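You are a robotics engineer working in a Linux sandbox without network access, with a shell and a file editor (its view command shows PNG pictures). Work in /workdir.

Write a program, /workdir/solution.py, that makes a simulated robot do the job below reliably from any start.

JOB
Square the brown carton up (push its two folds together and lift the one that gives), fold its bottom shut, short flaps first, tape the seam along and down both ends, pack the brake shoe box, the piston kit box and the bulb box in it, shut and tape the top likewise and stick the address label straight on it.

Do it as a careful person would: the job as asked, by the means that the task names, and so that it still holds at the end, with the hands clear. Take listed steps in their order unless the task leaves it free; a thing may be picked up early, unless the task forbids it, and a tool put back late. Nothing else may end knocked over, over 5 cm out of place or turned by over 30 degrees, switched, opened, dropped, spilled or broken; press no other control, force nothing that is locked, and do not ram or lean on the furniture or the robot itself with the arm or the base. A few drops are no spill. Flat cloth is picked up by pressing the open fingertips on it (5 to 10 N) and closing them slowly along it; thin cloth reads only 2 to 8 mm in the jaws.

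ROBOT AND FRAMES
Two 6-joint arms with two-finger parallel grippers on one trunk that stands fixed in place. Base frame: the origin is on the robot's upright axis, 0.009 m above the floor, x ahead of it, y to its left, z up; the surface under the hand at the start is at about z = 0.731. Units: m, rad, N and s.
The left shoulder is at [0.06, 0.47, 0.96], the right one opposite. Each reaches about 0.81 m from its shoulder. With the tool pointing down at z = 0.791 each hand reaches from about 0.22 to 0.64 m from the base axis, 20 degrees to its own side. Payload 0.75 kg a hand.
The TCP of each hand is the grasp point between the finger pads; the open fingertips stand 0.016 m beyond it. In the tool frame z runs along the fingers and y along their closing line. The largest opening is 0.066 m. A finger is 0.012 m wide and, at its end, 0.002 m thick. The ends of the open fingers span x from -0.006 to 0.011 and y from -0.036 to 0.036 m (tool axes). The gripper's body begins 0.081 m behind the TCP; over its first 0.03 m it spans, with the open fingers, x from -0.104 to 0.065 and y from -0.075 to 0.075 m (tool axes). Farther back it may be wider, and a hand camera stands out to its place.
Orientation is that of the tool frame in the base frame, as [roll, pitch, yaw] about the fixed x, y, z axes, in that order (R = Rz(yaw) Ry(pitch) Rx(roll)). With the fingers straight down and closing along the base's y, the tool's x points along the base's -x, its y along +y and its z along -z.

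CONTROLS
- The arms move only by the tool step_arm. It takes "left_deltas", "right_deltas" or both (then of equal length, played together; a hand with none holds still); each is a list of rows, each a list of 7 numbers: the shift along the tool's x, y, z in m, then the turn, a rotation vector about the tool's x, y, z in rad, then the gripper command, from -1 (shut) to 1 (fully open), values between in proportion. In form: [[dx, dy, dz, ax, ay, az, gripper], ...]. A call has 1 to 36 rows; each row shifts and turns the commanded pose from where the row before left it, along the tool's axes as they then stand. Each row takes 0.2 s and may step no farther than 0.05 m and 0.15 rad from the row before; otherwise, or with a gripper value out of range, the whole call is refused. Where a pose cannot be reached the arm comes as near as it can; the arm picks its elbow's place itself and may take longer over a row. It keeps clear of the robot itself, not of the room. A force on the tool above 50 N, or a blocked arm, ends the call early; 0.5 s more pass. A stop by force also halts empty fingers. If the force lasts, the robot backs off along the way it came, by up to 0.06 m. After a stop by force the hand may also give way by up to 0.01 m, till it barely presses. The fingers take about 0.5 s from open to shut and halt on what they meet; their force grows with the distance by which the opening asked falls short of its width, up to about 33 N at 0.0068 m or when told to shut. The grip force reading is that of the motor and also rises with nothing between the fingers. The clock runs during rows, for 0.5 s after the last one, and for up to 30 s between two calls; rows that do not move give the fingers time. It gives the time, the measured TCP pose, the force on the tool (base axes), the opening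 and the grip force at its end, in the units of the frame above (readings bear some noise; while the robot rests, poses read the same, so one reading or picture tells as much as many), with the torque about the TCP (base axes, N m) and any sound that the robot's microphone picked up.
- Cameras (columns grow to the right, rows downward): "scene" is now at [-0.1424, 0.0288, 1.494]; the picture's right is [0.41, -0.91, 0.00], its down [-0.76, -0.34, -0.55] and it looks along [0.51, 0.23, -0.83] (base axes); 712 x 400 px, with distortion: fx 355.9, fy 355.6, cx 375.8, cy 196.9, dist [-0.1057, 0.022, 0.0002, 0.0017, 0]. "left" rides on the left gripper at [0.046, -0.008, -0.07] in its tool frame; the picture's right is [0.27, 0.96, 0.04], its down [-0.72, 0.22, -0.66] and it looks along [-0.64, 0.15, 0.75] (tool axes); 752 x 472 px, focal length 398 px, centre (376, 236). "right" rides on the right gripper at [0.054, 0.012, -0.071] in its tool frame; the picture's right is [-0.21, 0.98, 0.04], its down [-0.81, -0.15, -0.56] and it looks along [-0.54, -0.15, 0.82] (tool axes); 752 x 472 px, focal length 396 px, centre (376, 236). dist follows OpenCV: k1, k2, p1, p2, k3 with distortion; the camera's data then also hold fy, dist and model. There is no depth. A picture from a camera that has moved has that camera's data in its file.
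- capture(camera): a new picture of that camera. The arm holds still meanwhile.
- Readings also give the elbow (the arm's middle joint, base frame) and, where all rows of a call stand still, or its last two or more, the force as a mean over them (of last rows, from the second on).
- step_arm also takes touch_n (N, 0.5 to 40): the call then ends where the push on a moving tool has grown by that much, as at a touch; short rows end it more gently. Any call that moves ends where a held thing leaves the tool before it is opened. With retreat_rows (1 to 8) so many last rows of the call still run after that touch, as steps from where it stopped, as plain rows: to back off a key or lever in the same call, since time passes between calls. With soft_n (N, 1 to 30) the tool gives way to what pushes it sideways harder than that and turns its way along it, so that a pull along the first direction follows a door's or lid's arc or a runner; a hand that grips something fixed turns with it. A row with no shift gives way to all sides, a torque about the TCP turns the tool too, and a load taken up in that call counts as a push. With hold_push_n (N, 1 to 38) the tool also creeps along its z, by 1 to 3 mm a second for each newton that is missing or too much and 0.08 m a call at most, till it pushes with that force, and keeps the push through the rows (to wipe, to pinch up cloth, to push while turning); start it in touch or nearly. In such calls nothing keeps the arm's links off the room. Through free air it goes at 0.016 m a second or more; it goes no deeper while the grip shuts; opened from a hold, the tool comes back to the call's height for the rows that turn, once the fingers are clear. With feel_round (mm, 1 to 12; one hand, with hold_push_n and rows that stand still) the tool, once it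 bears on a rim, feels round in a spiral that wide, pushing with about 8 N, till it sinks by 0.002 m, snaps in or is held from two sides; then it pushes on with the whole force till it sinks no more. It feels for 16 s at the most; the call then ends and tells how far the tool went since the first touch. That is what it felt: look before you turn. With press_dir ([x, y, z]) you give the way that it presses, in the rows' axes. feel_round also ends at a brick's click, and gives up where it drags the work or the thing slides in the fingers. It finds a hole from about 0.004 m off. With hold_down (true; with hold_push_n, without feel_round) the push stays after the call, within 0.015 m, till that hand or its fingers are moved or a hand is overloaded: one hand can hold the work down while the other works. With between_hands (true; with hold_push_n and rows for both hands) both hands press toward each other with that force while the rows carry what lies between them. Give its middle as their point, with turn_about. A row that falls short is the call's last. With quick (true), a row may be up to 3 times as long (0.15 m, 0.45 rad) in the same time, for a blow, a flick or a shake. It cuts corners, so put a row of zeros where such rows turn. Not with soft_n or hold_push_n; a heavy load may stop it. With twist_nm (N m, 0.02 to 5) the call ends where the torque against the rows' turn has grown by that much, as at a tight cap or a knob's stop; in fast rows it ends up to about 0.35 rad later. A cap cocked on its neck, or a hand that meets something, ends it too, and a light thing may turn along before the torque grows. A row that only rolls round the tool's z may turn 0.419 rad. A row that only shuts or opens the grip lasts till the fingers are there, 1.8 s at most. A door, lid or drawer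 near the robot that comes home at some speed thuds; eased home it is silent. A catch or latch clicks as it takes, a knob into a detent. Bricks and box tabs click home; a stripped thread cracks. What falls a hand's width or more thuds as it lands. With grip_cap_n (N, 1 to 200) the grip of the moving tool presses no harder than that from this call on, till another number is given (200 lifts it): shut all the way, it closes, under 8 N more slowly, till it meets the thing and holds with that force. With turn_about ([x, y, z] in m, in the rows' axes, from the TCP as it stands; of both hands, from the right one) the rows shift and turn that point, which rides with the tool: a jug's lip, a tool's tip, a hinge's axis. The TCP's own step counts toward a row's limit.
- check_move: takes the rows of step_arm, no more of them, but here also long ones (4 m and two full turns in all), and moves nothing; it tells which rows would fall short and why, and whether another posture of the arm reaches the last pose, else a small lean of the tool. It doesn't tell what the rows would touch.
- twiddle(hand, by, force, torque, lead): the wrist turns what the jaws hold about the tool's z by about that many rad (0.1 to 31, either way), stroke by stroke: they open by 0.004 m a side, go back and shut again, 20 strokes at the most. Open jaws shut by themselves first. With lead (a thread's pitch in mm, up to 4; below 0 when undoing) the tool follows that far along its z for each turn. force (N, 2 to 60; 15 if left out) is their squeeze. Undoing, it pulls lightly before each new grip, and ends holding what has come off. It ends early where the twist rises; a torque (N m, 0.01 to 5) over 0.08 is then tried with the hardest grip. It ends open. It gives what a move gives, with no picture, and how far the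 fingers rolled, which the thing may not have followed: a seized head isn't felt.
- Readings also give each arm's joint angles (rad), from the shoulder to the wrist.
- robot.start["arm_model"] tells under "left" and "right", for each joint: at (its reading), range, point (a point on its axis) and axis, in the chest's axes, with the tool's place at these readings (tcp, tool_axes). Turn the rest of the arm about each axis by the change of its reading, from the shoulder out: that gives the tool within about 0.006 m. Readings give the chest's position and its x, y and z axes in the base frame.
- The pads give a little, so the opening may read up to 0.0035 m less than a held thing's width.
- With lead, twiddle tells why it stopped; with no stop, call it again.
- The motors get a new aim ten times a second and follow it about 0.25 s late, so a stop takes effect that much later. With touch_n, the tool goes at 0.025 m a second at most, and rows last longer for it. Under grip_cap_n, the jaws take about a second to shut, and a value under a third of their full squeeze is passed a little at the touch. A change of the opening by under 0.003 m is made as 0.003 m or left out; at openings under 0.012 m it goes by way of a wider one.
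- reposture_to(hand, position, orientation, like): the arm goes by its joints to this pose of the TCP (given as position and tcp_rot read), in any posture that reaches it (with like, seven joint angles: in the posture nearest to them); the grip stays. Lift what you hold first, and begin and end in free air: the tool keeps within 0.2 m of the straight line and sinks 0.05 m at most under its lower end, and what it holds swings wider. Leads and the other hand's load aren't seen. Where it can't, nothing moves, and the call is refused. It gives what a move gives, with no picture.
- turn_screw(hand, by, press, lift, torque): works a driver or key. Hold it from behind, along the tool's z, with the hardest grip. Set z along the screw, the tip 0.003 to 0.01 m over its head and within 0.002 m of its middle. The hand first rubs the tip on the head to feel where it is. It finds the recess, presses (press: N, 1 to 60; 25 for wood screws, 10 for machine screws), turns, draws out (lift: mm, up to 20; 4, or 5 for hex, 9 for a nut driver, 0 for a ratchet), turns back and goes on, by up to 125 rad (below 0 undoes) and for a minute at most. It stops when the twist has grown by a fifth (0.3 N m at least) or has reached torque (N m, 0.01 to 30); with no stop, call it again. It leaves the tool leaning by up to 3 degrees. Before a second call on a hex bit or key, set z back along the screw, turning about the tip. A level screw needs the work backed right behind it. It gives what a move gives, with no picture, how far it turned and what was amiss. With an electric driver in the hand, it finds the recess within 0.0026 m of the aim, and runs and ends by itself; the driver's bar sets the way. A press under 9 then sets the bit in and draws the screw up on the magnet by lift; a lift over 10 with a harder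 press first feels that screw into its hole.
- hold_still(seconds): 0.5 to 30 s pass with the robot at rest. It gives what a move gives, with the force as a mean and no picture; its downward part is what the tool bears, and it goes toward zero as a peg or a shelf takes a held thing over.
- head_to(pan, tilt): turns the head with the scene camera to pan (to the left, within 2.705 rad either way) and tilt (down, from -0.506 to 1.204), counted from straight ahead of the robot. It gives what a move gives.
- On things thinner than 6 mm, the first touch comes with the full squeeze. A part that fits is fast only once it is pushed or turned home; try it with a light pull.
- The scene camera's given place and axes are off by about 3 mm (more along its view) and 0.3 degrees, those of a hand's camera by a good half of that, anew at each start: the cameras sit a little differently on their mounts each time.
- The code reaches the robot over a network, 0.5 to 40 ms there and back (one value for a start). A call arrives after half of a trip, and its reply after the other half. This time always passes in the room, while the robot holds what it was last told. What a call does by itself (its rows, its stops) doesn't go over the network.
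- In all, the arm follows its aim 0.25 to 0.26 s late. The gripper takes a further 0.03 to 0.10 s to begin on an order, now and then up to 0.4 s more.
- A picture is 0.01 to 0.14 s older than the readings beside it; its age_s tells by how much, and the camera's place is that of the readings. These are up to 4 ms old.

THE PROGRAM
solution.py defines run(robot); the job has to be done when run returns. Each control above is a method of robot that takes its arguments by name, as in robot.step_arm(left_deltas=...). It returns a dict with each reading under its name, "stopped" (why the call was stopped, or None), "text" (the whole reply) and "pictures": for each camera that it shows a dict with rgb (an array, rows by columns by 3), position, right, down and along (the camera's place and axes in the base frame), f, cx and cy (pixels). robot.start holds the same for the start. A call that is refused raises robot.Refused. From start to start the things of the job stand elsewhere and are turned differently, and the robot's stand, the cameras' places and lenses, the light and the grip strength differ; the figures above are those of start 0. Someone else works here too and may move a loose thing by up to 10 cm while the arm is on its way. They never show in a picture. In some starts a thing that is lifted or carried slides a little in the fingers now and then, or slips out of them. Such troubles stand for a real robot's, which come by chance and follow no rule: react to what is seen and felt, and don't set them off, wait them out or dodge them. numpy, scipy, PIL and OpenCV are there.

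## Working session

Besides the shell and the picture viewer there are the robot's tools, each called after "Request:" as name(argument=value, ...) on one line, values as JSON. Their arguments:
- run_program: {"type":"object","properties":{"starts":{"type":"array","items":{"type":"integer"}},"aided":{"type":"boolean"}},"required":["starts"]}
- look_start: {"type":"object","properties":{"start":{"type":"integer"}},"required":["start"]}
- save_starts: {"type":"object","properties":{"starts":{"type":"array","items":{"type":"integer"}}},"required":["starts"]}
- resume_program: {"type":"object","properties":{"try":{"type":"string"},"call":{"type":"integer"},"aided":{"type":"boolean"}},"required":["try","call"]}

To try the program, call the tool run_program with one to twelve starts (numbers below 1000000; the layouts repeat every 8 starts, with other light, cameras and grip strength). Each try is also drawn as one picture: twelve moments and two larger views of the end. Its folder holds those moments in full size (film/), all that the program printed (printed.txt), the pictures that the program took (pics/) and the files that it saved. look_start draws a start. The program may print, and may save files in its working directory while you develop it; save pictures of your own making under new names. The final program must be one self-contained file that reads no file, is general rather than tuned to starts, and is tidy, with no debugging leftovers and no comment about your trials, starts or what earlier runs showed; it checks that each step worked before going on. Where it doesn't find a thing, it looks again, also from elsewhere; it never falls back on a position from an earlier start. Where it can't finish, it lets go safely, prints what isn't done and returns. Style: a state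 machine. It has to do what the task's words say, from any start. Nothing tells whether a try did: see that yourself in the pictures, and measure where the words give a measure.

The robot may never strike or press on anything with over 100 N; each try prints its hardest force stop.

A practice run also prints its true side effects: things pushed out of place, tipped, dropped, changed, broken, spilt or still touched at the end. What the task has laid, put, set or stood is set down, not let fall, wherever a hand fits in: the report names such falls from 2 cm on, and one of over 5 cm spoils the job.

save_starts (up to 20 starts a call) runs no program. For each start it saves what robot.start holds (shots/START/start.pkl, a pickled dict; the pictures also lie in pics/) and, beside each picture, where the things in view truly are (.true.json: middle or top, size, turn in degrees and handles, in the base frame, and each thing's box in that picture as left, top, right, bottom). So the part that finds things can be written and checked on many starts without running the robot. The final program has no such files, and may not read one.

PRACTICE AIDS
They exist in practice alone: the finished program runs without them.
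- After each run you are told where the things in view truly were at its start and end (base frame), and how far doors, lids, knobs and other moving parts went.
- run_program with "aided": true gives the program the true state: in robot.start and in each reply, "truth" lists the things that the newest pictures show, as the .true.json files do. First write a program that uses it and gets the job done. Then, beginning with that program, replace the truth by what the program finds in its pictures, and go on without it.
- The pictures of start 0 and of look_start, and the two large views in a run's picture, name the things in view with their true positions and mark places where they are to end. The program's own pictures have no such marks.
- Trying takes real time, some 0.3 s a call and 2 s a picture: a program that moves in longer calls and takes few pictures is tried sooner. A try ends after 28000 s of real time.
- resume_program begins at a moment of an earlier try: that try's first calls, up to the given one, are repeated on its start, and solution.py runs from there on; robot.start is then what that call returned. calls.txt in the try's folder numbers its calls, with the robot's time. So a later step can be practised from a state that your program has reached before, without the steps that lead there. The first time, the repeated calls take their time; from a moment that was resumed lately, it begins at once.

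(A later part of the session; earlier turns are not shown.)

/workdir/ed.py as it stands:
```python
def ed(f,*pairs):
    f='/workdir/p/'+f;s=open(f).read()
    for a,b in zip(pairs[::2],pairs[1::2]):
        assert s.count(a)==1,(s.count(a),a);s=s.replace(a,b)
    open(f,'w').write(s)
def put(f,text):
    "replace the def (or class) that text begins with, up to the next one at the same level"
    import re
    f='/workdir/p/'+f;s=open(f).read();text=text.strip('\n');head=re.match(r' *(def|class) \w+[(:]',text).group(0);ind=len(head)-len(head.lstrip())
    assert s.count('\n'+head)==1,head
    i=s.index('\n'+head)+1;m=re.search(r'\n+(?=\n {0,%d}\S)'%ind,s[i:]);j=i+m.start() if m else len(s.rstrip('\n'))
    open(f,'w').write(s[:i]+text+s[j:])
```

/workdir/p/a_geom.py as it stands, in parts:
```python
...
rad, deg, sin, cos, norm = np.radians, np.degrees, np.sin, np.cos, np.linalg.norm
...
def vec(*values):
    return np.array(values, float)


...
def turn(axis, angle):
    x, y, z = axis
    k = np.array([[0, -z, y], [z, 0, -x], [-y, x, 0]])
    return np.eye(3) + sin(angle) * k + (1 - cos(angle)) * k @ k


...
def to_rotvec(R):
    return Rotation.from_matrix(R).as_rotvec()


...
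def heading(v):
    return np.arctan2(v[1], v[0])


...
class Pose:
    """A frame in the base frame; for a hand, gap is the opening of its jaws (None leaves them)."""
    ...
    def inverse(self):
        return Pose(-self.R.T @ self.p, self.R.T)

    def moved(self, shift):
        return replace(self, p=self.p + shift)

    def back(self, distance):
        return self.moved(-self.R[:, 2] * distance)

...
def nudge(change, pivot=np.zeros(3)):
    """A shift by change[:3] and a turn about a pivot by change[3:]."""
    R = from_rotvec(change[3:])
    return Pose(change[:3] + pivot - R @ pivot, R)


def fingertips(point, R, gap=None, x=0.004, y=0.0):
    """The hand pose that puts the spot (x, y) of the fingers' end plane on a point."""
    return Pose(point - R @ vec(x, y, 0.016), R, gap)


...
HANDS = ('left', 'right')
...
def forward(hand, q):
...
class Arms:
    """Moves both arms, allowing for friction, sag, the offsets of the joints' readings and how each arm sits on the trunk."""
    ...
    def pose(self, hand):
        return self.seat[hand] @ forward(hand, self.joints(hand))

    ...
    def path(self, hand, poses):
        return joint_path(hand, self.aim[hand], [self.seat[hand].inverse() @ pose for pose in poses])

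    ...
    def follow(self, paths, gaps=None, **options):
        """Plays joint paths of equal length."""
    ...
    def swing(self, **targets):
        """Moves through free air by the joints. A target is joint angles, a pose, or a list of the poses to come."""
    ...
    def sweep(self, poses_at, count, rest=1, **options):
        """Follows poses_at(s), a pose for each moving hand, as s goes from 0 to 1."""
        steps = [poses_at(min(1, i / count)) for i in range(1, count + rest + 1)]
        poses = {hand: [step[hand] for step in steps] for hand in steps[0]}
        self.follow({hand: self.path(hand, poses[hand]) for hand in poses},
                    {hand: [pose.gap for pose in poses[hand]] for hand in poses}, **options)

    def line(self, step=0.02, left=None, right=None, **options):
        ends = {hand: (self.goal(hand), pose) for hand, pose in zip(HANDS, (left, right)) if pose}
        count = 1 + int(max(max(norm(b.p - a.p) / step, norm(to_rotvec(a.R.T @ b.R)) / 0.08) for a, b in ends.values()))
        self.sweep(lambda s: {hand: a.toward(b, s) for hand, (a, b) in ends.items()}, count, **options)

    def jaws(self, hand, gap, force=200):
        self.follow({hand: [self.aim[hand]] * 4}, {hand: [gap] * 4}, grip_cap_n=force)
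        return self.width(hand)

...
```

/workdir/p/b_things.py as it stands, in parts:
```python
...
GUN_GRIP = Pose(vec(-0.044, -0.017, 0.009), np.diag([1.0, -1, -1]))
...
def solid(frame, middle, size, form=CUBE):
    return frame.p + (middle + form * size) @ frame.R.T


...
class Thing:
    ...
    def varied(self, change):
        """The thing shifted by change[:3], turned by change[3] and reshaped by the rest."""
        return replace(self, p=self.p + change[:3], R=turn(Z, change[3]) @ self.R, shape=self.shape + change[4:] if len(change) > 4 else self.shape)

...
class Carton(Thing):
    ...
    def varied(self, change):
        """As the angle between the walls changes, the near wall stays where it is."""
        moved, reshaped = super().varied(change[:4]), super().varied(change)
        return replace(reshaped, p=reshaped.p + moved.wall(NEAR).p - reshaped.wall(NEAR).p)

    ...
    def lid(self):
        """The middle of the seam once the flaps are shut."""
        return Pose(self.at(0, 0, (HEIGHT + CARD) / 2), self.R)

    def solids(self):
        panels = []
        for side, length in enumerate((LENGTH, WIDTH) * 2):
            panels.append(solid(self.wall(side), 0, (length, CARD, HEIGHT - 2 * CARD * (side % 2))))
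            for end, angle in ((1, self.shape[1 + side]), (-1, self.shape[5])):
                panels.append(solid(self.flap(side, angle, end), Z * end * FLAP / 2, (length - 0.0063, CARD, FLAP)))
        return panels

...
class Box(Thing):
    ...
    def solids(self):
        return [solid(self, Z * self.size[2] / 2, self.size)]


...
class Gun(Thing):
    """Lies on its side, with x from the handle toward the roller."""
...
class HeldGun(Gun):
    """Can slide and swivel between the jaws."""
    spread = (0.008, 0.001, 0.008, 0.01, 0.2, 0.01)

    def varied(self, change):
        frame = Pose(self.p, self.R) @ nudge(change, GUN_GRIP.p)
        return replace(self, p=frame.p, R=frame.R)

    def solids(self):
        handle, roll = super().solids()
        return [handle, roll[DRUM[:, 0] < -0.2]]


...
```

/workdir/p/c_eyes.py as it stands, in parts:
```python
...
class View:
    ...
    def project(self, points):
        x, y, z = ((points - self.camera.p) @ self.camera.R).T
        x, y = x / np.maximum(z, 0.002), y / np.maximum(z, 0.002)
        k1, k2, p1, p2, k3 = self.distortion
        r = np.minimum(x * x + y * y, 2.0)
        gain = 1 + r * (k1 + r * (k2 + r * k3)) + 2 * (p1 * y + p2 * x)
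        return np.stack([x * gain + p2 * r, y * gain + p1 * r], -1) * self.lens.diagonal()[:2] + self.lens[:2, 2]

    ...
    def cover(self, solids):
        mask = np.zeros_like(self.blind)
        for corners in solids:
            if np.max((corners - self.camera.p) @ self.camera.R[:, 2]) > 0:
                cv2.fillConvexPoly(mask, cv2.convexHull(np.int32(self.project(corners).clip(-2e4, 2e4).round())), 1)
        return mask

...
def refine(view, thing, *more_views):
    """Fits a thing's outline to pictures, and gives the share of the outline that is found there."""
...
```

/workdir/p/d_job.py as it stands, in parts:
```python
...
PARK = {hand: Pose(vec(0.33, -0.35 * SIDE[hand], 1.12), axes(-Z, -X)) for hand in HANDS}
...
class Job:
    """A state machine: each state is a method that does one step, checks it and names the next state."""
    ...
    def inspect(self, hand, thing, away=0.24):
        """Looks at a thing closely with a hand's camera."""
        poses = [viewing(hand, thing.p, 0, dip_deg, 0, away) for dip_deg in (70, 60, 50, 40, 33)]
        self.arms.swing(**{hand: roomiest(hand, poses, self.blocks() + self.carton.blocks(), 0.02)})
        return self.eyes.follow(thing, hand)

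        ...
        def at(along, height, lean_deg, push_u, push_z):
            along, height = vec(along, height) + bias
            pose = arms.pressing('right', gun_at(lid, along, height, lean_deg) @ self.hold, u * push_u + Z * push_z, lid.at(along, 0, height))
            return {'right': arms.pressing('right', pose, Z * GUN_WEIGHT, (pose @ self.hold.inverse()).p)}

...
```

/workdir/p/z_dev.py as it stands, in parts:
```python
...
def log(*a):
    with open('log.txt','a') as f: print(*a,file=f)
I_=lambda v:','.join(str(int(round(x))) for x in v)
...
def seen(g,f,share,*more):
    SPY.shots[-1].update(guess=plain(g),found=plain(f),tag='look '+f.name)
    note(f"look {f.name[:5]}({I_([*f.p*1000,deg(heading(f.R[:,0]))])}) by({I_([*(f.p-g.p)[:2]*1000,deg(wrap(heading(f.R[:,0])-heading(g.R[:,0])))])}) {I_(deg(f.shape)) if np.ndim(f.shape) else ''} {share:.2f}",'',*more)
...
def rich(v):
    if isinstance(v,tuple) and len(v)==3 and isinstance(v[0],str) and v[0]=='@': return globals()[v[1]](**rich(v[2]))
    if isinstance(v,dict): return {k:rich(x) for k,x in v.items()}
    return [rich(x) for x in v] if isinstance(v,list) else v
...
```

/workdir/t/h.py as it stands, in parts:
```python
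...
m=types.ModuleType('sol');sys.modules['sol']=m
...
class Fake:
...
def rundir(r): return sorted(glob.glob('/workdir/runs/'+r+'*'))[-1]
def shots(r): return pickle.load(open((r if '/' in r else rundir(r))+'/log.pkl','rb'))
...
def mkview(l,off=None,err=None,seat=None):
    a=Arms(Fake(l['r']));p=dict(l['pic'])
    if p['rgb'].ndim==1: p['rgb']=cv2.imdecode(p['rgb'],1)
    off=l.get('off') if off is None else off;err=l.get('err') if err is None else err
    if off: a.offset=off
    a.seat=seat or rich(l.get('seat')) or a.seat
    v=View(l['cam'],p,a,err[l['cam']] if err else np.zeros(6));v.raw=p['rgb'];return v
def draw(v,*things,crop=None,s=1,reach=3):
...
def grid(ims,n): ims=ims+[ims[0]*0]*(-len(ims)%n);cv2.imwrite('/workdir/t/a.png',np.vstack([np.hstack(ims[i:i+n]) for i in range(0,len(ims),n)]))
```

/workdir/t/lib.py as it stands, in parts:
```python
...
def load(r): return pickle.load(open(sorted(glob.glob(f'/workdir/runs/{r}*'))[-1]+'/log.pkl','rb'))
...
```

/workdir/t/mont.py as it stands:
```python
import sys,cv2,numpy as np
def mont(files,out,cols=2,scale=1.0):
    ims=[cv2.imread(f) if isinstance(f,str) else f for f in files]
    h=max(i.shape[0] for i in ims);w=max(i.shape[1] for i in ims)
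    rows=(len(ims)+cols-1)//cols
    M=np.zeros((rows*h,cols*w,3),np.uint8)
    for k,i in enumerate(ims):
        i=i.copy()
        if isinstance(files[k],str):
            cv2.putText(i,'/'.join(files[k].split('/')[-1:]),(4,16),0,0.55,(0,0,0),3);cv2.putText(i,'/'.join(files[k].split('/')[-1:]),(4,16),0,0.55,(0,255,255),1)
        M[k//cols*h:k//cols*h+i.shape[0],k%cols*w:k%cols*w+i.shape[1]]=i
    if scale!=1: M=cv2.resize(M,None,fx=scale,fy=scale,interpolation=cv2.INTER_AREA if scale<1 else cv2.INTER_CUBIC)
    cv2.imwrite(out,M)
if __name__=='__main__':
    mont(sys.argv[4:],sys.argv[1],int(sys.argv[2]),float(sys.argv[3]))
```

View /workdir/t/a.png

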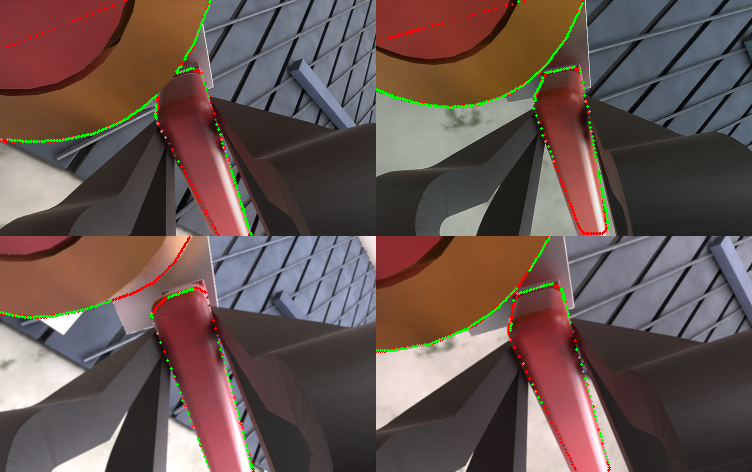

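```bash
cd /workdir && cat > t/q1.py <<'E'
exec(open('/workdir/t/h.py').read())
ims=[]
for n,i in ((18,48),(18,49),(17,48),(17,49)):
    l=shots(f'088_start{n}')[i]
    ims.append(cv2.resize(mkview(l).raw[...,::-1],None,fx=.8,fy=.8,interpolation=cv2.INTER_AREA))
grid(ims,2)
E
OPENBLAS_NUM_THREADS=1 python3 t/q1.py
```

```text
Traceback (most recent call last):
  File "/workdir/t/q1.py", line 6, in <module>
    grid(ims,2)
    ~~~~^^^^^^^
  File "<string>", line 44, in grid
ValueError: all the input array dimensions except for the concatenation axis must match exactly, but along dimension 1, the array at index 0 has size 1204 and the array at index 1 has size 1140
```

View /workdir/t/a.png

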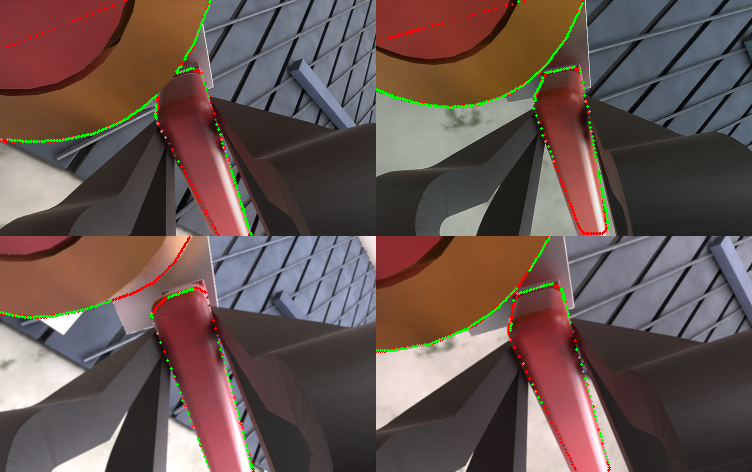

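```bash
cd /workdir && cat > t/q1.py <<'E'
exec(open('/workdir/t/h.py').read())
ims=[]
for n in (18,16):
  for l in shots(f'088_start{n}'):
    if l['tag']=='look tape gun' and l['cam']=='right': ims.append(cv2.resize(mkview(l).raw[...,::-1],None,fx=.8,fy=.8,interpolation=cv2.INTER_AREA))
grid(ims,2)
E
OPENBLAS_NUM_THREADS=1 python3 t/q1.py
```

```text
(no output)
```

View /workdir/t/a.png

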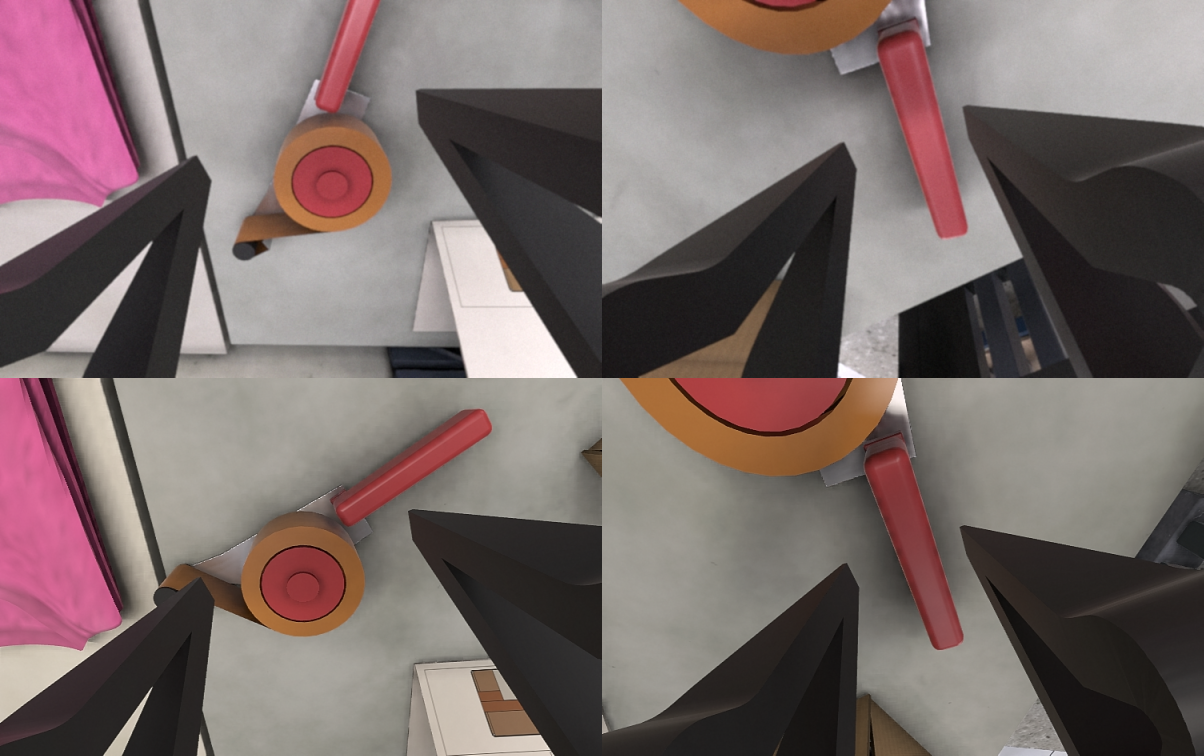

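```bash
cd /workdir && cat > t/tp.py <<'E'
# rectified lid pictures at check_tape
exec(open('/workdir/t/h.py').read())
ims=[]
for r in sys.argv[1:]:
  L=shots(r)
  for l in L:
    if l['tag']=='check_tape' and l['cam']=='scene':
        v=mkview(l);lid=rich(l['job'])['carton'].lid()
        G=np.mgrid[-0.13:0.13:0.001,0.09:-0.09:-0.001,0:1].T[0]
        px=np.float32(v.project(solid(lid,0,1,G.reshape(-1,3)))).reshape(*G.shape[:2],2)
        im=cv2.remap(v.raw[...,::-1].copy(),px[...,0],px[...,1],cv2.INTER_CUBIC)
        pale=im[...,0]/(im[...,2]+1.0);out=[]
        for c in (30,80,130,180,230):
            p=pale[25:155,c-8:c+8].mean(1);i=np.flatnonzero(p<(p[:8].mean()+p[-8:].mean())/4+p.min()/2);out.append((65-i[0],65-i[-1]))
        print(r,[(int((a+b)/2),int(a-b)) for a,b in out])
        im[90,::6]=255;ims.append(cv2.resize(im,None,fx=1.4,fy=1.4))
grid(ims,3)
E
OPENBLAS_NUM_THREADS=1 python3 t/tp.py 088_start16 088_start17 088_start19
```

```text
088_start16 [(0, 47), (1, 46), (0, 47), (0, 45), (0, 46)]
088_start17 [(1, 46), (1, 46), (1, 46), (1, 46), (1, 46)]
088_start19 [(1, 46), (0, 47), (1, 46), (0, 47), (0, 46)]
```

View /workdir/t/a.png

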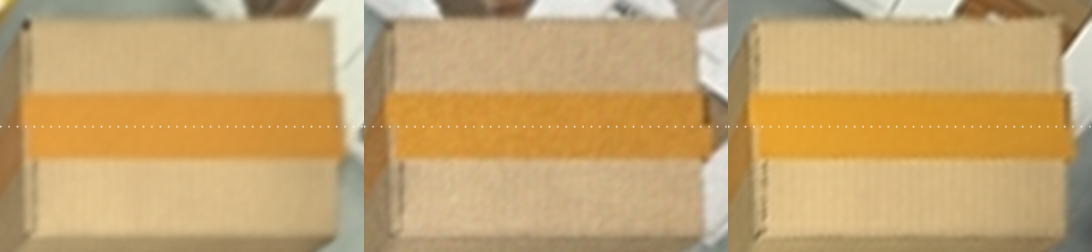

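```bash
cd /workdir && cat > t/q1.py <<'E'
exec(open('/workdir/t/h.py').read())
for n in (16,17,18,19):
  L=shots(f'088_start{n}');c0=None
  for i,l in enumerate(L[:56]):
    t=[t for t in l['truth'] or [] if t['name']=='red tape gun']
    if t and i>45:
        t=t[0];a=Arms(Fake(l['r']));a.offset=l['off'];a.seat=rich(l['seat']);P=a.pose('right')@GUN_GRIP.inverse()
        if n==16 and i==47: print(t)
        if 'found' in l and 'gun' in l['tag']: g=rich(l['found']);P=Pose(g.p,g.R)
        print(n,i,l['tag'],I_(P.R.T@(vec(*t['centre'])-P.p)*1000),t.get('yaw'),t.get('tilt'),'model',round(deg(heading(P.R[:,0]))),round(deg(np.arccos(P.R[2,2]))))
E
OPENBLAS_NUM_THREADS=1 python3 t/q1.py
```

```text
16 46 pressed -386,187,-51 -71.0 0 model 122 32
{'name': 'red tape gun', 'centre': [0.402, -0.456, 0.76], 'size': [0.307, 0.125, 0.058], 'yaw': -71.0, 'tilt': 0, 'foot_top_z': [0.731, 0.789], 'handles': [[0.355, -0.374, 0.76]]}
16 47 look tape gun -3,-5,0 -71.0 0 model -70 0
16 48 look tape gun -1,-5,0 -71.0 0 model -70 0
16 49 look tape gun 0,-5,0 -71.0 0 model -70 0
16 50 look carton 0,-5,1 -70.0 1 model -70 1
16 51 ready 3,1,6 123.0 89 model 123 89
16 52 hold 1,0,6 121.0 90 model 122 90
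16 53 end 0,-1,4 -58.0 90 model -58 90
16 54 look carton -116,91,-350 -71.0 0 model -180 0
16 55 check_tape -116,91,-350 -71.0 0 model -180 0
17 46 pinned -345,158,-71 41.0 0 model 127 32
17 47 open -344,158,-70 41.0 0 model 127 32
17 48 pressed -339,164,-70 41.0 0 model 128 32
17 51 look tape gun 6,3,-1 41.0 0 model 41 0
17 52 look carton 5,1,-1 40.0 1 model 40 2
17 53 ready 4,-3,-8 123.0 91 model 127 89
17 54 hold 2,-4,-6 117.0 92 model 125 90
17 55 end -4,-3,-3 -52.0 91 model -55 90
18 46 pressed -421,101,-109 -30.0 0 model 125 32
18 47 look tape gun -4,2,0 -30.0 0 model -31 0
18 48 look tape gun -3,3,0 -30.0 0 model -30 0
18 49 look tape gun -1,1,0 -30.0 0 model -30 0
18 50 look carton -4,2,-6 -30.0 9 model -30 1
18 51 ready -1,-3,-10 106.0 100 model 130 88
18 52 hold 7,-6,-7 96.0 99 model 127 90
18 53 end 5,-9,-6 -42.0 95 model -54 90
18 54 look carton -255,66,-350 -30.0 0 model -180 0
18 55 check_tape -255,66,-350 -30.0 0 model -180 0
19 46 pinned -370,46,-142 -6.0 0 model 118 32
19 47 open -370,46,-141 -6.0 0 model 118 32
19 48 pressed -370,45,-141 -6.0 0 model 118 32
19 51 look tape gun -8,0,1 -6.0 0 model -6 0
19 52 look carton -9,-2,-1 -6.0 1 model -6 1
19 53 ready 2,-3,8 122.0 89 model 122 89
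19 54 hold 2,-4,8 119.0 90 model 120 90
19 55 end -3,-7,10 -61.0 90 model -61 90
```

```bash
cd /workdir && cat > t/q1.py <<'E'
exec(open('/workdir/t/h.py').read())
# list all right-cam shots with the gun held
for d in sorted(glob.glob('/workdir/runs/0[78]*')):
    if d.split('/')[-1]<'079' or not os.path.exists(d+'/log.pkl'): continue
    for i,l in enumerate(shots(d)):
        if l['cam']=='right' and 0.018<l['r']['right_gripper_width']<0.026:
            t=[t for t in l['truth'] or [] if t['name']=='red tape gun'];a=Arms(Fake(l['r']));a.offset=l['off'];a.seat=rich(l['seat']);P=a.pose('right')@GUN_GRIP.inverse()
            if t:
                t=t[0];h=P.R.T@(vec(*t['centre'])-vec(*t['handles'][0]))
                print(d.split('/')[-1],i,l['tag'],'pivot',round(deg(np.arctan2(-h[2],h[0])),1),I_(h*1000),'tilt',t['tilt'])
E
OPENBLAS_NUM_THREADS=1 python3 t/q1.py
```

```text
080_start12 1 exp pivot 36.4 75,18,-55 tilt 37
080_start12 4 exp pivot 53.0 56,18,-75 tilt 53
080_start12 7 exp pivot 46.6 64,16,-68 tilt 46
080_start12 10 exp pivot 51.9 58,18,-73 tilt 53
080_start12 13 exp pivot 55.0 54,18,-77 tilt 25
080_start12 16 exp pivot 51.3 58,19,-73 tilt 22
081_start12 1 exp pivot 46.8 64,18,-68 tilt 47
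083_start12 1 exp pivot -0.2 93,19,0 tilt 0
083_start12 2 exp pivot 5.3 92,18,-9 tilt 5
083_start12 3 exp pivot 14.8 90,18,-24 tilt 15
083_start12 4 exp pivot 14.8 90,18,-24 tilt 15
083_start12 6 exp pivot -0.4 94,19,1 tilt 0
083_start12 7 exp pivot 5.1 93,18,-8 tilt 6
083_start12 8 exp pivot 11.5 91,18,-18 tilt 12
083_start12 9 exp pivot 11.4 91,18,-18 tilt 12
083_start12 11 exp pivot -0.3 93,20,1 tilt 0
083_start12 12 exp pivot 0.7 94,19,-1 tilt 1
083_start12 13 exp pivot 0.8 93,18,-1 tilt 1
083_start12 14 exp pivot 0.8 93,18,-1 tilt 1
083_start12 16 exp pivot -0.4 93,19,1 tilt 0
083_start12 17 exp pivot 4.9 94,18,-8 tilt 6
083_start12 18 exp pivot 7.0 93,18,-11 tilt 7
083_start12 19 exp pivot 7.0 93,18,-11 tilt 7
083_start12 21 exp pivot -0.6 94,19,1 tilt 0
083_start12 22 exp pivot -0.1 94,19,0 tilt 1
083_start12 23 exp pivot -0.0 93,18,0 tilt 1
083_start12 24 exp pivot -0.0 93,18,0 tilt 1
083_start12 26 exp pivot 10.1 91,19,-16 tilt 0
083_start12 27 exp pivot 10.8 91,18,-17 tilt 1
083_start12 28 exp pivot 11.0 91,18,-18 tilt 1
083_start12 29 exp pivot 11.5 91,19,-19 tilt 2
083_start12 31 exp pivot 9.5 92,20,-15 tilt 0
083_start12 32 exp pivot 13.2 90,18,-21 tilt 4
083_start12 33 exp pivot 14.4 91,18,-23 tilt 5
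083_start12 34 exp pivot 15.1 90,18,-24 tilt 5
083_start12 36 exp pivot 10.4 92,19,-17 tilt 0
083_start12 37 exp pivot 15.7 90,18,-25 tilt 6
083_start12 38 exp pivot 25.2 85,17,-40 tilt 15
083_start12 39 exp pivot 25.4 84,18,-40 tilt 15
083_start12 41 exp pivot 19.6 87,20,-31 tilt 0
083_start12 42 exp pivot 21.8 87,18,-35 tilt 2
083_start12 43 exp pivot 21.5 87,19,-34 tilt 2
083_start12 44 exp pivot 21.5 87,18,-34 tilt 2
083_start12 46 exp pivot -12.5 91,20,20 tilt 0
083_start12 47 exp pivot -7.6 92,20,12 tilt 5
083_start12 48 exp pivot -0.7 93,18,1 tilt 12
083_start12 49 exp pivot -0.1 93,18,0 tilt 12
084_start12 2 grip pivot -0.1 94,19,0 tilt 0
084_start12 3 up pivot -0.8 94,18,1 tilt 0
084_start12 5 ready pivot 0.5 94,17,-1 tilt 89
084_start12 34 down pivot -0.3 94,17,0 tilt 0
085_start12 1 ready pivot 0.0 93,18,0 tilt 89
085_start12 44 end pivot -0.5 94,14,1 tilt 89
087_start12 0 down pivot -0.3 94,17,0 tilt 0
088_start16 51 ready pivot 0.7 94,16,-1 tilt 89
088_start17 53 ready pivot 1.9 94,17,-3 tilt 91
088_start18 51 ready pivot 12.8 91,17,-21 tilt 100
088_start19 53 ready pivot 0.0 94,18,0 tilt 89
```

```bash
cd /workdir && cat > p/y_dev_exp.py <<'E'
def exp(self):
    arms=self.arms
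    arms.line(0.01, left=arms.pose('left').moved(Z * 0.06));arms.swing(left=PARK['left'])
    self.gun = self.inspect('right', self.eyes.follow(self.gun), 0.3)
    def truth():
        SPY.capture(camera='right');t=SPY.seen['red tape gun'];h=vec(*t['centre'])-vec(*t['handles'][0]);return t,deg(np.arcsin(-h[2]/0.0938))
    G0=None
    for pitch,x,z in ((0,-.0405,-.007),(0,-.037,-.011),(0,-.037,-.002),(20,-.035,-.009),(20,-.035,-.003),(35,-.034,-.008),(35,-.034,-.002),(50,-.033,-.006)):
        hold=fingertips(vec(x,-0.017,z),turn(Y,rad(-pitch))@GUN_GRIP.R,0.03,x=0.0035)
        if G0 is None:
            grip=Pose(self.gun.p,self.gun.R)@hold
            arms.swing(right=grip.back(0.2));arms.line(right=grip.back(0.09))
            self.gun=self.eyes.follow(self.gun,'right');t,_=truth();G0=Pose(self.gun.p,self.gun.R)@Pose(vec(*t['centre']),turn(Z,heading(vec(*t['centre'])-vec(*t['handles'][0])))).inverse()
        t,_=truth();gun=G0@Pose(vec(*t['centre']),turn(Z,heading(vec(*t['centre'])-vec(*t['handles'][0]))))
        grip=gun@hold
        arms.line(right=grip.moved(Z*0.06));arms.line(0.01,right=grip,rest=3)
        lag=arms.lag('right');w=arms.jaws('right',0);grip=replace(grip,gap=0)
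        arms.sweep(lambda s:{'right':grip.moved(Z*0.05*s*s)},10,rest=4)
        out=[]
        for cap in (200,29,26,23,20,17,14):
            arms.jaws('right',0,cap);arms.jaws('right',0,cap);_,tilt=truth();out.append(f"{arms.reply['right_gripper_force']:.0f}:{tilt:.1f}")
            if tilt>7: break
        log(pitch,x,z,I_(lag*1000),w,*out)
        arms.line(0.006,right=grip);arms.jaws('right',0.03);arms.line(right=replace(grip,gap=0.03).moved(Z*0.06))
    return 'done'
Job.exp=exp
E
./mk2 -r 088_start18 -i 9 -state exp
```

```text
resume 088_start18 call 157 take_gun
```

Request:
resume_program(try="088_start18", call=157, aided=true)

```text
start 18: the program ran to its end; ended at 499 s after 147 calls; force stops 0; side effects: none; picture: runs/089_start18/film.png
truly, at the start (base frame, m): brown carton middle [0.442, -0.044, 0.735], turned -92.0 degrees; brake shoe box middle [0.481, 0.22, 0.755], turned -77.0 degrees; brown carton inside top [0.398, -0.042, 0.812], turned -92.0 degrees; piston kit box middle [0.571, 0.183, 0.756], turned -102.0 degrees; bulb box middle [0.65, 0.227, 0.753], turned -93.0 degrees; address label middle [0.742, 0.218, 0.809], turned -97.0 degrees; brown carton left bottom flap middle [0.359, -0.005, 0.742], turned to 0.0 degrees (shut 90.0, open 0.0); brown carton left wall middle [0.444, -0.009, 0.742], turned to 2.0 degrees (shut 90.0, open 0.0); brown carton back bottom flap middle [0.347, -0.19, 0.744], turned to 0.0 degrees (shut 90.0, open 0.0); brown carton front bottom flap middle [0.353, -0.04, 0.735], turned to 0.0 degrees (shut 90.0, open 0.0); brown carton back wall middle [0.436, -0.194, 0.744], turned to 178.0 degrees (shut 90.0, open 0.0); brown carton left top flap middle [0.529, -0.012, 0.742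], turned to 0.0 degrees (shut 90.0, open 0.0); brown carton front top flap middle [0.531, -0.048, 0.735], turned to 0.0 degrees (shut 90.0, open 0.0); brown carton back top flap middle [0.525, -0.197, 0.744], turned to 0.0 degrees (shut 90.0, open 0.0); label feeder middle [0.767, 0.215, 0.771], turned -97.0 degrees
truly, at the end (base frame, m): brown carton middle [0.34, -0.125, 0.86], turned -50.0 degrees; brake shoe box middle [0.481, 0.22, 0.755], turned -77.0 degrees; piston kit box middle [0.571, 0.183, 0.756], turned -102.0 degrees; bulb box middle [0.65, 0.227, 0.753], turned -93.0 degrees; address label middle [0.742, 0.218, 0.809], turned -97.0 degrees; red tape gun middle [0.517, -0.432, 0.762], turned -30.0 degrees; brown carton right bottom flap middle [0.447, -0.133, 0.908], turned to 87.5 degrees (shut 90.0, open 0.0); brown carton front top flap middle [0.341, -0.124, 0.771], turned to 2.0 degrees (shut 90.0, open 0.0); brown carton front bottom flap middle [0.363, -0.106, 0.934], turned to 52.9 degrees (shut 90.0, open 0.0); folded pink t-shirt middle [0.39, -0.745, 0.762], turned -98.0 degrees; folded pink t-shirt middle [0.385, -0.753, 0.743], turned -101.0 degrees; brown carton back bottom flap middle [0.435, -0.047, 0.934], turned to 52.8 degrees (shut 90.0, open 0.0); brown carton back wall middle [0.459, -0.027, 0.86], turned to 90.5 degrees (shut 90.0, open 0.0); carton leaflet middle [0.794, -0.142, 0.866], turned -99.0 degrees; brown carton left bottom flap middle [0.352, -0.02, 0.908], turned to 87.5 degrees (shut 90.0, open 0.0); brown carton left wall middle [0.328, 0.009, 0.86], turned to 89.5 degrees (shut 90.0, open 0.0)
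truly, parts that move: brown carton left bottom flap turns from 90 (shut) to 0 (open) degrees: 0 at the start, 0 to 139.4 on the way, 87.5 at the end; brown carton left wall turns from 90 (shut) to 0 (open) degrees: 2 at the start, 2 to 135 on the way, 89.5 at the end; brown carton back bottom flap turns from 90 (shut) to 0 (open) degrees: 0 at the start, 0 to 90.3 on the way, 52.8 at the end; brown carton front bottom flap turns from 90 (shut) to 0 (open) degrees: 0 at the start, 0 to 90.3 on the way, 52.9 at the end; brown carton back wall turns from 90 (shut) to 0 (open) degrees: 178 at the start, 45 to 178 on the way, 90.5 at the end; brown carton left top flap turns from 90 (shut) to 0 (open) degrees: 0 at the start, 0 to 0 on the way, 0 at the end; brown carton front top flap turns from 90 (shut) to 0 (open) degrees: 0 at the start, 0 to 10.5 on the way, 2 at the end; brown carton back top flap turns from 90 (shut) to 0 (open) degrees: 0 at the start, -0.5 to 1.4 on the way, 0.9 at the end
exp: stopped in row 12 (right hand): the held thing left the tool; the commanded pose is now the measured one
```

```bash
cd /workdir && ./LD
```

```text
== 0 exp call 157 t=300
  [0] look tape (537,-431,762,-31) by(0,0,0)  0.94 l(1,1,-1) w52 | sq90 bb53 bf53 bl88 br88 tf2 bro(340,-125,860)-50/90
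  [1] look tape (535,-430,762,-30) by(-2,1,0)  0.64 r(-1,-1,-1) w66 | 
  [2] look tape (534,-428,762,-30) by(-1,2,0)  0.79 r(0,-2,-1) w30 | 
0 -0.0405 -0.007 0,-1,-1 0.0218 33:12.9
0 -0.037 -0.011 0,1,0 0.0218 33:3.7 33:3.7 33:3.7 20:13.6
0 -0.037 -0.002 0,0,0 0.0218 33:2.4 33:2.4 33:2.4 21:14.2
20 -0.035 -0.009 1,0,1 0.0218 32:4.9 33:4.9 33:4.9 20:14.8
20 -0.035 -0.003 1,0,0 0.0218 34:4.3 33:4.3 33:4.3 21:14.2
35 -0.034 -0.008 1,1,-1 0.0218 33:1.8 33:1.8 33:1.8 20:14.2
35 -0.034 -0.002 2,0,0 0.0218 33:4.3 33:4.3 33:4.3 20:14.2
  STOP 302 stopped in row 12 (right hand): the held thing left the tool; the commanded pose is now the measured one
  [37] TROUBLE stopped in row 12 (right hand): the held thing left the tool; the commanded pose is now the measured one r(0,0,0) w0 | 
== 1 recover call 304 t=498
```

```bash
cd /workdir && rm p/y_dev_exp.py
cat > t/g3.py <<'E'
exec(open('/workdir/t/h.py').read())
ims=[]
D=[('080_start12',i,(-.055,-.017,-.004)) for i in (1,4,7,13,16)]+[('083_start12',i,(-.048,-.017,-.004)) for i in (1,2,3)]+[('084_start12',i,None) for i in (2,3,5,34)]+[('085_start12',44,None),('088_start16',51,None),('088_start17',53,None),('088_start18',51,None),('088_start19',53,None)]
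L=shots('089_start18');D+=[('089_start18',i,(-.0405,-.017,.005)) for i in (7,10)]
for r,i,gp in D:
    l=shots(r)[i];v=mkview(l);a=Arms(Fake(l['r']));a.offset=l['off'];a.seat=rich(l['seat']);H=a.pose('right')
    v.blind[:]=0
    m.GUN_GRIP.p[:]=gp or (-.044,-.017,.009)
    P=H@GUN_GRIP.inverse();g=HeldGun(P.p,P.R);t0=time.time()
    t=[t for t in l['truth'] if t['name']=='red tape gun'][0];h=P.R.T@(vec(*t['centre'])-vec(*t['handles'][0]));true=deg(np.arctan2(-h[2],h[0]))
    tint=np.clip(v.tint(g),0,0.12)-0.06
    tint[v.cover(a.solids('right')[:2])>0]=0
    p=max(range(-12,62,2),key=lambda p:tint[v.cover(Gun.solids(g.varied(vec(0,0,0,0,rad(p),0))))>0].sum())
    f,share=refine(v,g.varied(vec(0,0,0,0,rad(p),0)))
    I=Pose(f.p,f.R).inverse()@H
    print(r,i,'true %.1f coarse %d fit %.1f'%(true,p,-deg(to_rotvec(I.R@GUN_GRIP.R))[1]),I_(I.at(0.0035,0,0.008)*1000),round(share,2),round(time.time()-t0,1))
    ims+=[draw(v,f,s=0.33)]
grid(ims,5)
E
python3 - <<'E'
import sys;sys.path.insert(0,'/workdir')
from ed import *
ed('b_things.py','spread = (0.008, 0.001, 0.008, 0.01, 0.2, 0.01)','spread = (0.001, 0.0005, 0.0005, 0.005, 0.1, 0.005)','nudge(change, GUN_GRIP.p)','nudge(change, GUN_GRIP.at(0.0035, 0, 0.008))')
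E
OPENBLAS_NUM_THREADS=1 python3 t/g3.py
```

```text
080_start12 1 true 36.4 coarse 48 fit 36.8 -54,-18,-12 0.67 0.1
080_start12 4 true 53.0 coarse 50 fit 54.5 -53,-17,-13 0.37 0.1
080_start12 7 true 46.6 coarse 38 fit 29.8 -52,-18,-12 0.16 0.1
080_start12 13 true 55.0 coarse 38 fit 56.1 -51,-17,-11 0.29 0.1
080_start12 16 true 51.3 coarse 36 fit 44.9 -51,-18,-12 0.12 0.1
083_start12 1 true -0.2 coarse 12 fit 7.7 -49,-18,-13 0.32 0.1
083_start12 2 true 5.3 coarse 22 fit 14.8 -47,-18,-12 0.18 0.1
083_start12 3 true 14.8 coarse 40 fit 40.7 -47,-17,-12 0.17 0.1
084_start12 2 true -0.1 coarse 0 fit 0.9 -41,-17,1 0.61 0.1
084_start12 3 true -0.8 coarse 0 fit 0.4 -42,-17,0 0.64 0.1
084_start12 5 true 0.5 coarse 2 fit 0.9 -41,-18,1 0.49 0.1
084_start12 34 true -0.3 coarse 30 fit 24.8 -41,-18,1 0.1 0.1
085_start12 44 true -0.5 coarse 2 fit -0.1 -41,-17,1 0.49 0.1
088_start16 51 true 0.7 coarse 0 fit 0.1 -40,-17,1 0.62 0.1
088_start17 53 true 1.9 coarse 4 fit 1.1 -41,-17,3 0.7 0.1
088_start18 51 true 12.8 coarse 10 fit 12.5 -40,-18,2 0.45 0.1
088_start19 53 true 0.0 coarse -2 fit -5.5 -42,-17,4 0.53 0.1
089_start18 7 true 2.6 coarse 2 fit -2.1 -39,-18,-1 0.46 0.1
089_start18 10 true 12.7 coarse 14 fit 13.2 -37,-17,-2 0.31 0.1
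```

View /workdir/t/a.png

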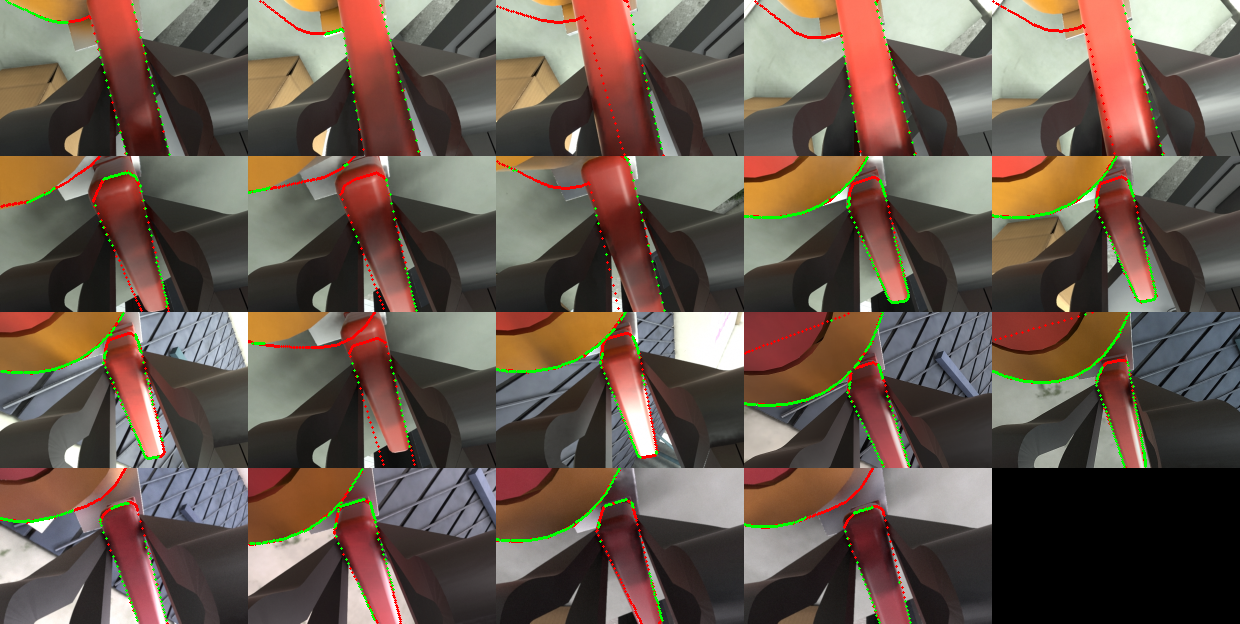

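```bash
cd /workdir && cat > t/f1.py <<'E'
# f1.py run:i ...  draw found fits
exec(open('/workdir/t/h.py').read())
ims=[]
for x in sys.argv[1:]:
    r,ii=x.split(':');L=shots(r)
    for i in ii.split(','):
        l=L[int(i)];v=mkview(l);f=rich(l['found'])
        ims.append(draw(v,f,crop=(200,160) if 'carton' in f.name else (100,80),s=2 if 'carton' in f.name else 4) if l['cam']=='scene' else draw(v,f,crop=(500,400),s=.8))
grid(ims,3)
E
OPENBLAS_NUM_THREADS=1 python3 t/f1.py 088_start18:41,43,50 088_start16:41,43,50
```

```text
(no output)
```

View /workdir/t/a.png

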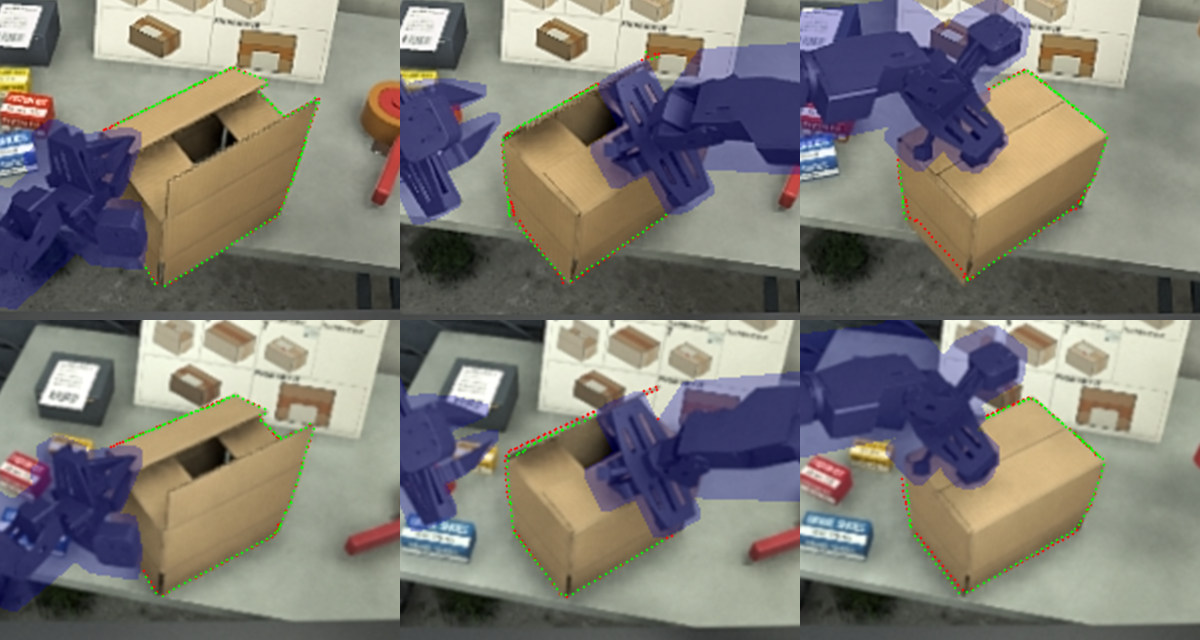

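```bash
cd /workdir && cat > t/tr.py <<'E'
# tr.py run a b : trace of calls
exec(open('/workdir/t/h.py').read())
sv,tr=pickle.load(open(rundir(sys.argv[1])+'/saves.pkl','rb'))
for n,st,H,r in tr:
    if int(sys.argv[2])<=n<=int(sys.argv[3]):
        print(n,st,round(r['time_s'],1),*[f"{h[0]}{'*' if H[h][4] else ''} p({I_(vec(*r[h+'_position'])*1000)}) lag({I_((forward(h,H[h][0]).p-r[h+'_position'])*1000)}) F({I_(r[h+'_force'])}) q({I_(deg(np.delete(r[h+'_joint angles'],2)))})" for h in HANDS if H[h][4] or '-a' in sys.argv],r['stopped'] and 'STOP' or '')
E
OPENBLAS_NUM_THREADS=1 python3 t/tr.py 088_start16 326 338 -a; sed -n 330,338p runs/088_start16/calls.txt | cut -c1-150;  python3 t/v.py -r 088_start16 -i=96,97,98 -c 150,80,400,300 -s 1.1
```

```text
326 place_box 634.2 l* p(307,221,986) lag(-1,0,-1) F(5,-8,1) q(56,-12,122,-24,52,88) r p(329,-352,1120) lag(-1,-1,-1) F(0,0,-5) q(26,-12,92,-3,100,26) 
328 place_box 637.0 l* p(326,344,1122) lag(1,0,-2) F(-1,0,-6) q(25,-12,91,1,100,28) r p(329,-352,1120) lag(-1,-1,-1) F(1,0,-6) q(26,-12,92,-3,100,26) 
330 shift 641.0 l* p(430,209,956) lag(0,1,1) F(0,-1,3) q(36,0,124,-17,10,19) r p(329,-352,1120) lag(-1,-1,-1) F(1,0,-5) q(26,-12,92,-3,100,26) 
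331 shift 642.2 l p(401,169,944) lag(-3,0,-9) F(2,-1,4) q(39,2,132,-25,-12,20) r p(329,-352,1120) lag(-1,-1,-1) F(1,0,-5) q(26,-12,92,-3,100,26) 
332 shift 648.3 l* p(263,128,924) lag(1,0,2) F(3,-3,3) q(45,9,149,-35,-58,16) r* p(331,-201,915) lag(0,0,1) F(3,2,3) q(14,23,123,79,79,-144) 
334 shift 650.4 l* p(273,102,826) lag(-1,0,1) F(-2,4,7) q(48,36,141,-27,-74,4) r* p(323,-174,819) lag(0,1,0) F(-7,-3,5) q(19,40,120,86,76,-158) 
335 shift 652.5 l* p(277,89,825) lag(1,-9,1) F(0,2,1) q(50,36,138,-26,-72,6) r* p(324,-164,818) lag(-6,12,0) F(-1,-2,1) q(21,41,120,89,76,-158) STOP
336 shift 653.2 l p(277,89,825) lag(0,0,0) F(0,1,0) q(50,36,138,-26,-72,6) r p(324,-164,818) lag(-6,12,0) F(-1,-2,0) q(21,41,120,89,76,-158) 
337 shift 654.0 l p(277,89,825) lag(0,0,0) F(0,-1,0) q(50,36,138,-26,-72,6) r p(324,-164,818) lag(1,0,1) F(-1,-2,0) q(21,41,120,89,76,-158) 
330 641.0 s step_arm
331 642.2 s reposture_to
332 648.3 s step_arm
333 648.4 s capture
334 650.4 s step_arm
335 652.5 s step_arm
336 653.2 s reposture_to
337 654.0 s reposture_to
338 654.0 s capture
```

View /workdir/t/a.png

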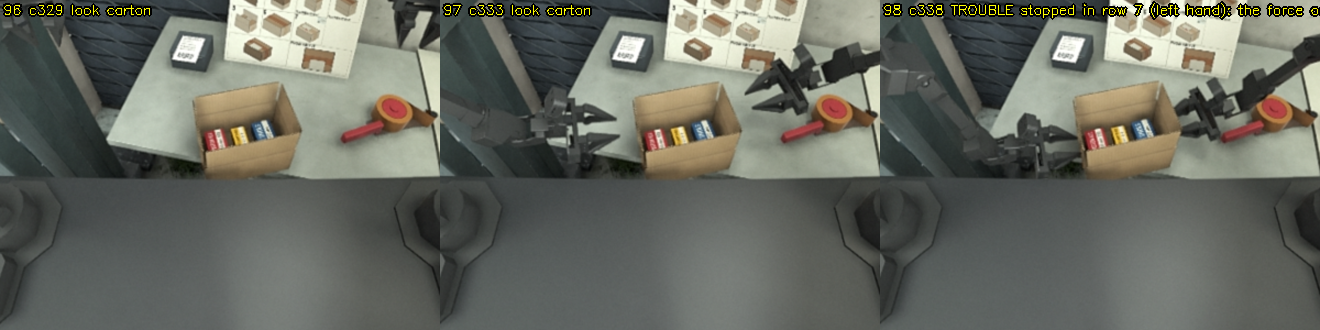

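```bash
cd /workdir && cat runs/088_start16/printed.txt | cut -c1-300; grep -h -E "lifted.*w4[23].*w4|moved" runs/088_start1[6-9]/log.txt runs/07[2-4]*/log.txt | sed -E 's/ w4[0-9]//g; s/\|.*//' | cut -c1-130
```

```text
shift: stopped in row 7 (left hand): the force on the tool passed its limit at 50 N (the readings are from after the stop); the commanded pose is now the measured one
  [29] lifted l(450,-31,863) lag(-10,-11,14) F(13,5,-8) r(406,-287,875) lag(-5,9,3) F(6,-14,-7) 
  [30] moved l(362,42,896) lag(-1,-3,1) F(-2,6,3) r(481,-193,895) lag(-11,14,2) F(-6,-12,4) 
  [60] lifted l(301,3,887) lag(-3,-5,2) F(-3,6,-5) r(438,-219,880) lag(-9,16,9) F(17,-10,-11) 
  [61] moved l(391,46,868) lag(-5,-9,7) F(-9,15,4) r(454,-208,875) lag(-6,13,-1) F(-3,-13,3) 
  [64] lifted l(351,32,867) lag(-3,-7,8) F(-1,7,-9) r(426,-218,872) lag(-9,13,4) F(12,-12,-10) 
  [65] moved l(334,91,843) lag(-1,-6,7) F(-8,19,6) r(383,-165,848) lag(-9,13,1) F(-4,-20,4) 
  [31] lifted l(303,100,884) lag(1,-5,11) F(0,6,-12) r(422,-133,889) lag(-10,13,6) F(16,-6,-8) 
  [32] moved l(385,85,915) lag(0,-3,0) F(-10,14,5) r(517,-144,915) lag(-12,14,-1) F(-8,-11,4) 
  [62] lifted l(328,43,901) lag(-2,-5,6) F(-4,5,-7) r(477,-172,896) lag(-9,16,10) F(20,-7,-9) 
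  [63] moved l(366,77,887) lag(-7,-10,5) F(-7,20,3) r(381,-185,889) lag(-6,12,3) F(4,-19,3) 
  [66] lifted l(338,75,884) lag(-8,-10,9) F(4,12,-10) r(352,-185,890) lag(-10,11,3) F(6,-15,-10) 
  [67] moved l(394,91,865) lag(-7,-11,5) F(-10,19,5) r(396,-171,867) lag(-8,11,3) F(-7,-17,4) 
  [29] lifted l(442,14,865) lag(-7,-10,14) F(8,6,-9) r(431,-247,876) lag(-5,10,4) F(8,-13,-7) 
  [30] moved l(362,42,898) lag(-1,-3,1) F(-4,9,4) r(481,-193,898) lag(-11,15,1) F(-4,-12,2) 
  [31] lifted l(428,49,868) lag(-5,-9,10) F(7,6,-7) r(444,-211,873) lag(-6,11,5) F(9,-11,-6) 
  [32] moved l(359,58,897) lag(-2,-4,1) F(-1,8,3) r(467,-182,899) lag(-12,14,0) F(-1,-13,1) 
  [62] lifted l(301,23,888) lag(-4,-6,2) F(-6,9,-5) r(427,-204,881) lag(-8,14,9) F(15,-13,-10) 
  [63] moved l(385,51,871) lag(-9,-11,5) F(-8,16,4) r(395,-209,873) lag(-4,10,3) F(1,-13,3) 
  [66] lifted l(346,47,868) lag(-6,-7,8) F(2,12,-9) r(367,-211,873) lag(-10,11,4) F(5,-16,-11) 
  [67] moved l(409,89,847) lag(-5,-9,5) F(-9,16,4) r(412,-171,852) lag(-8,11,1) F(-6,-18,5) 
```

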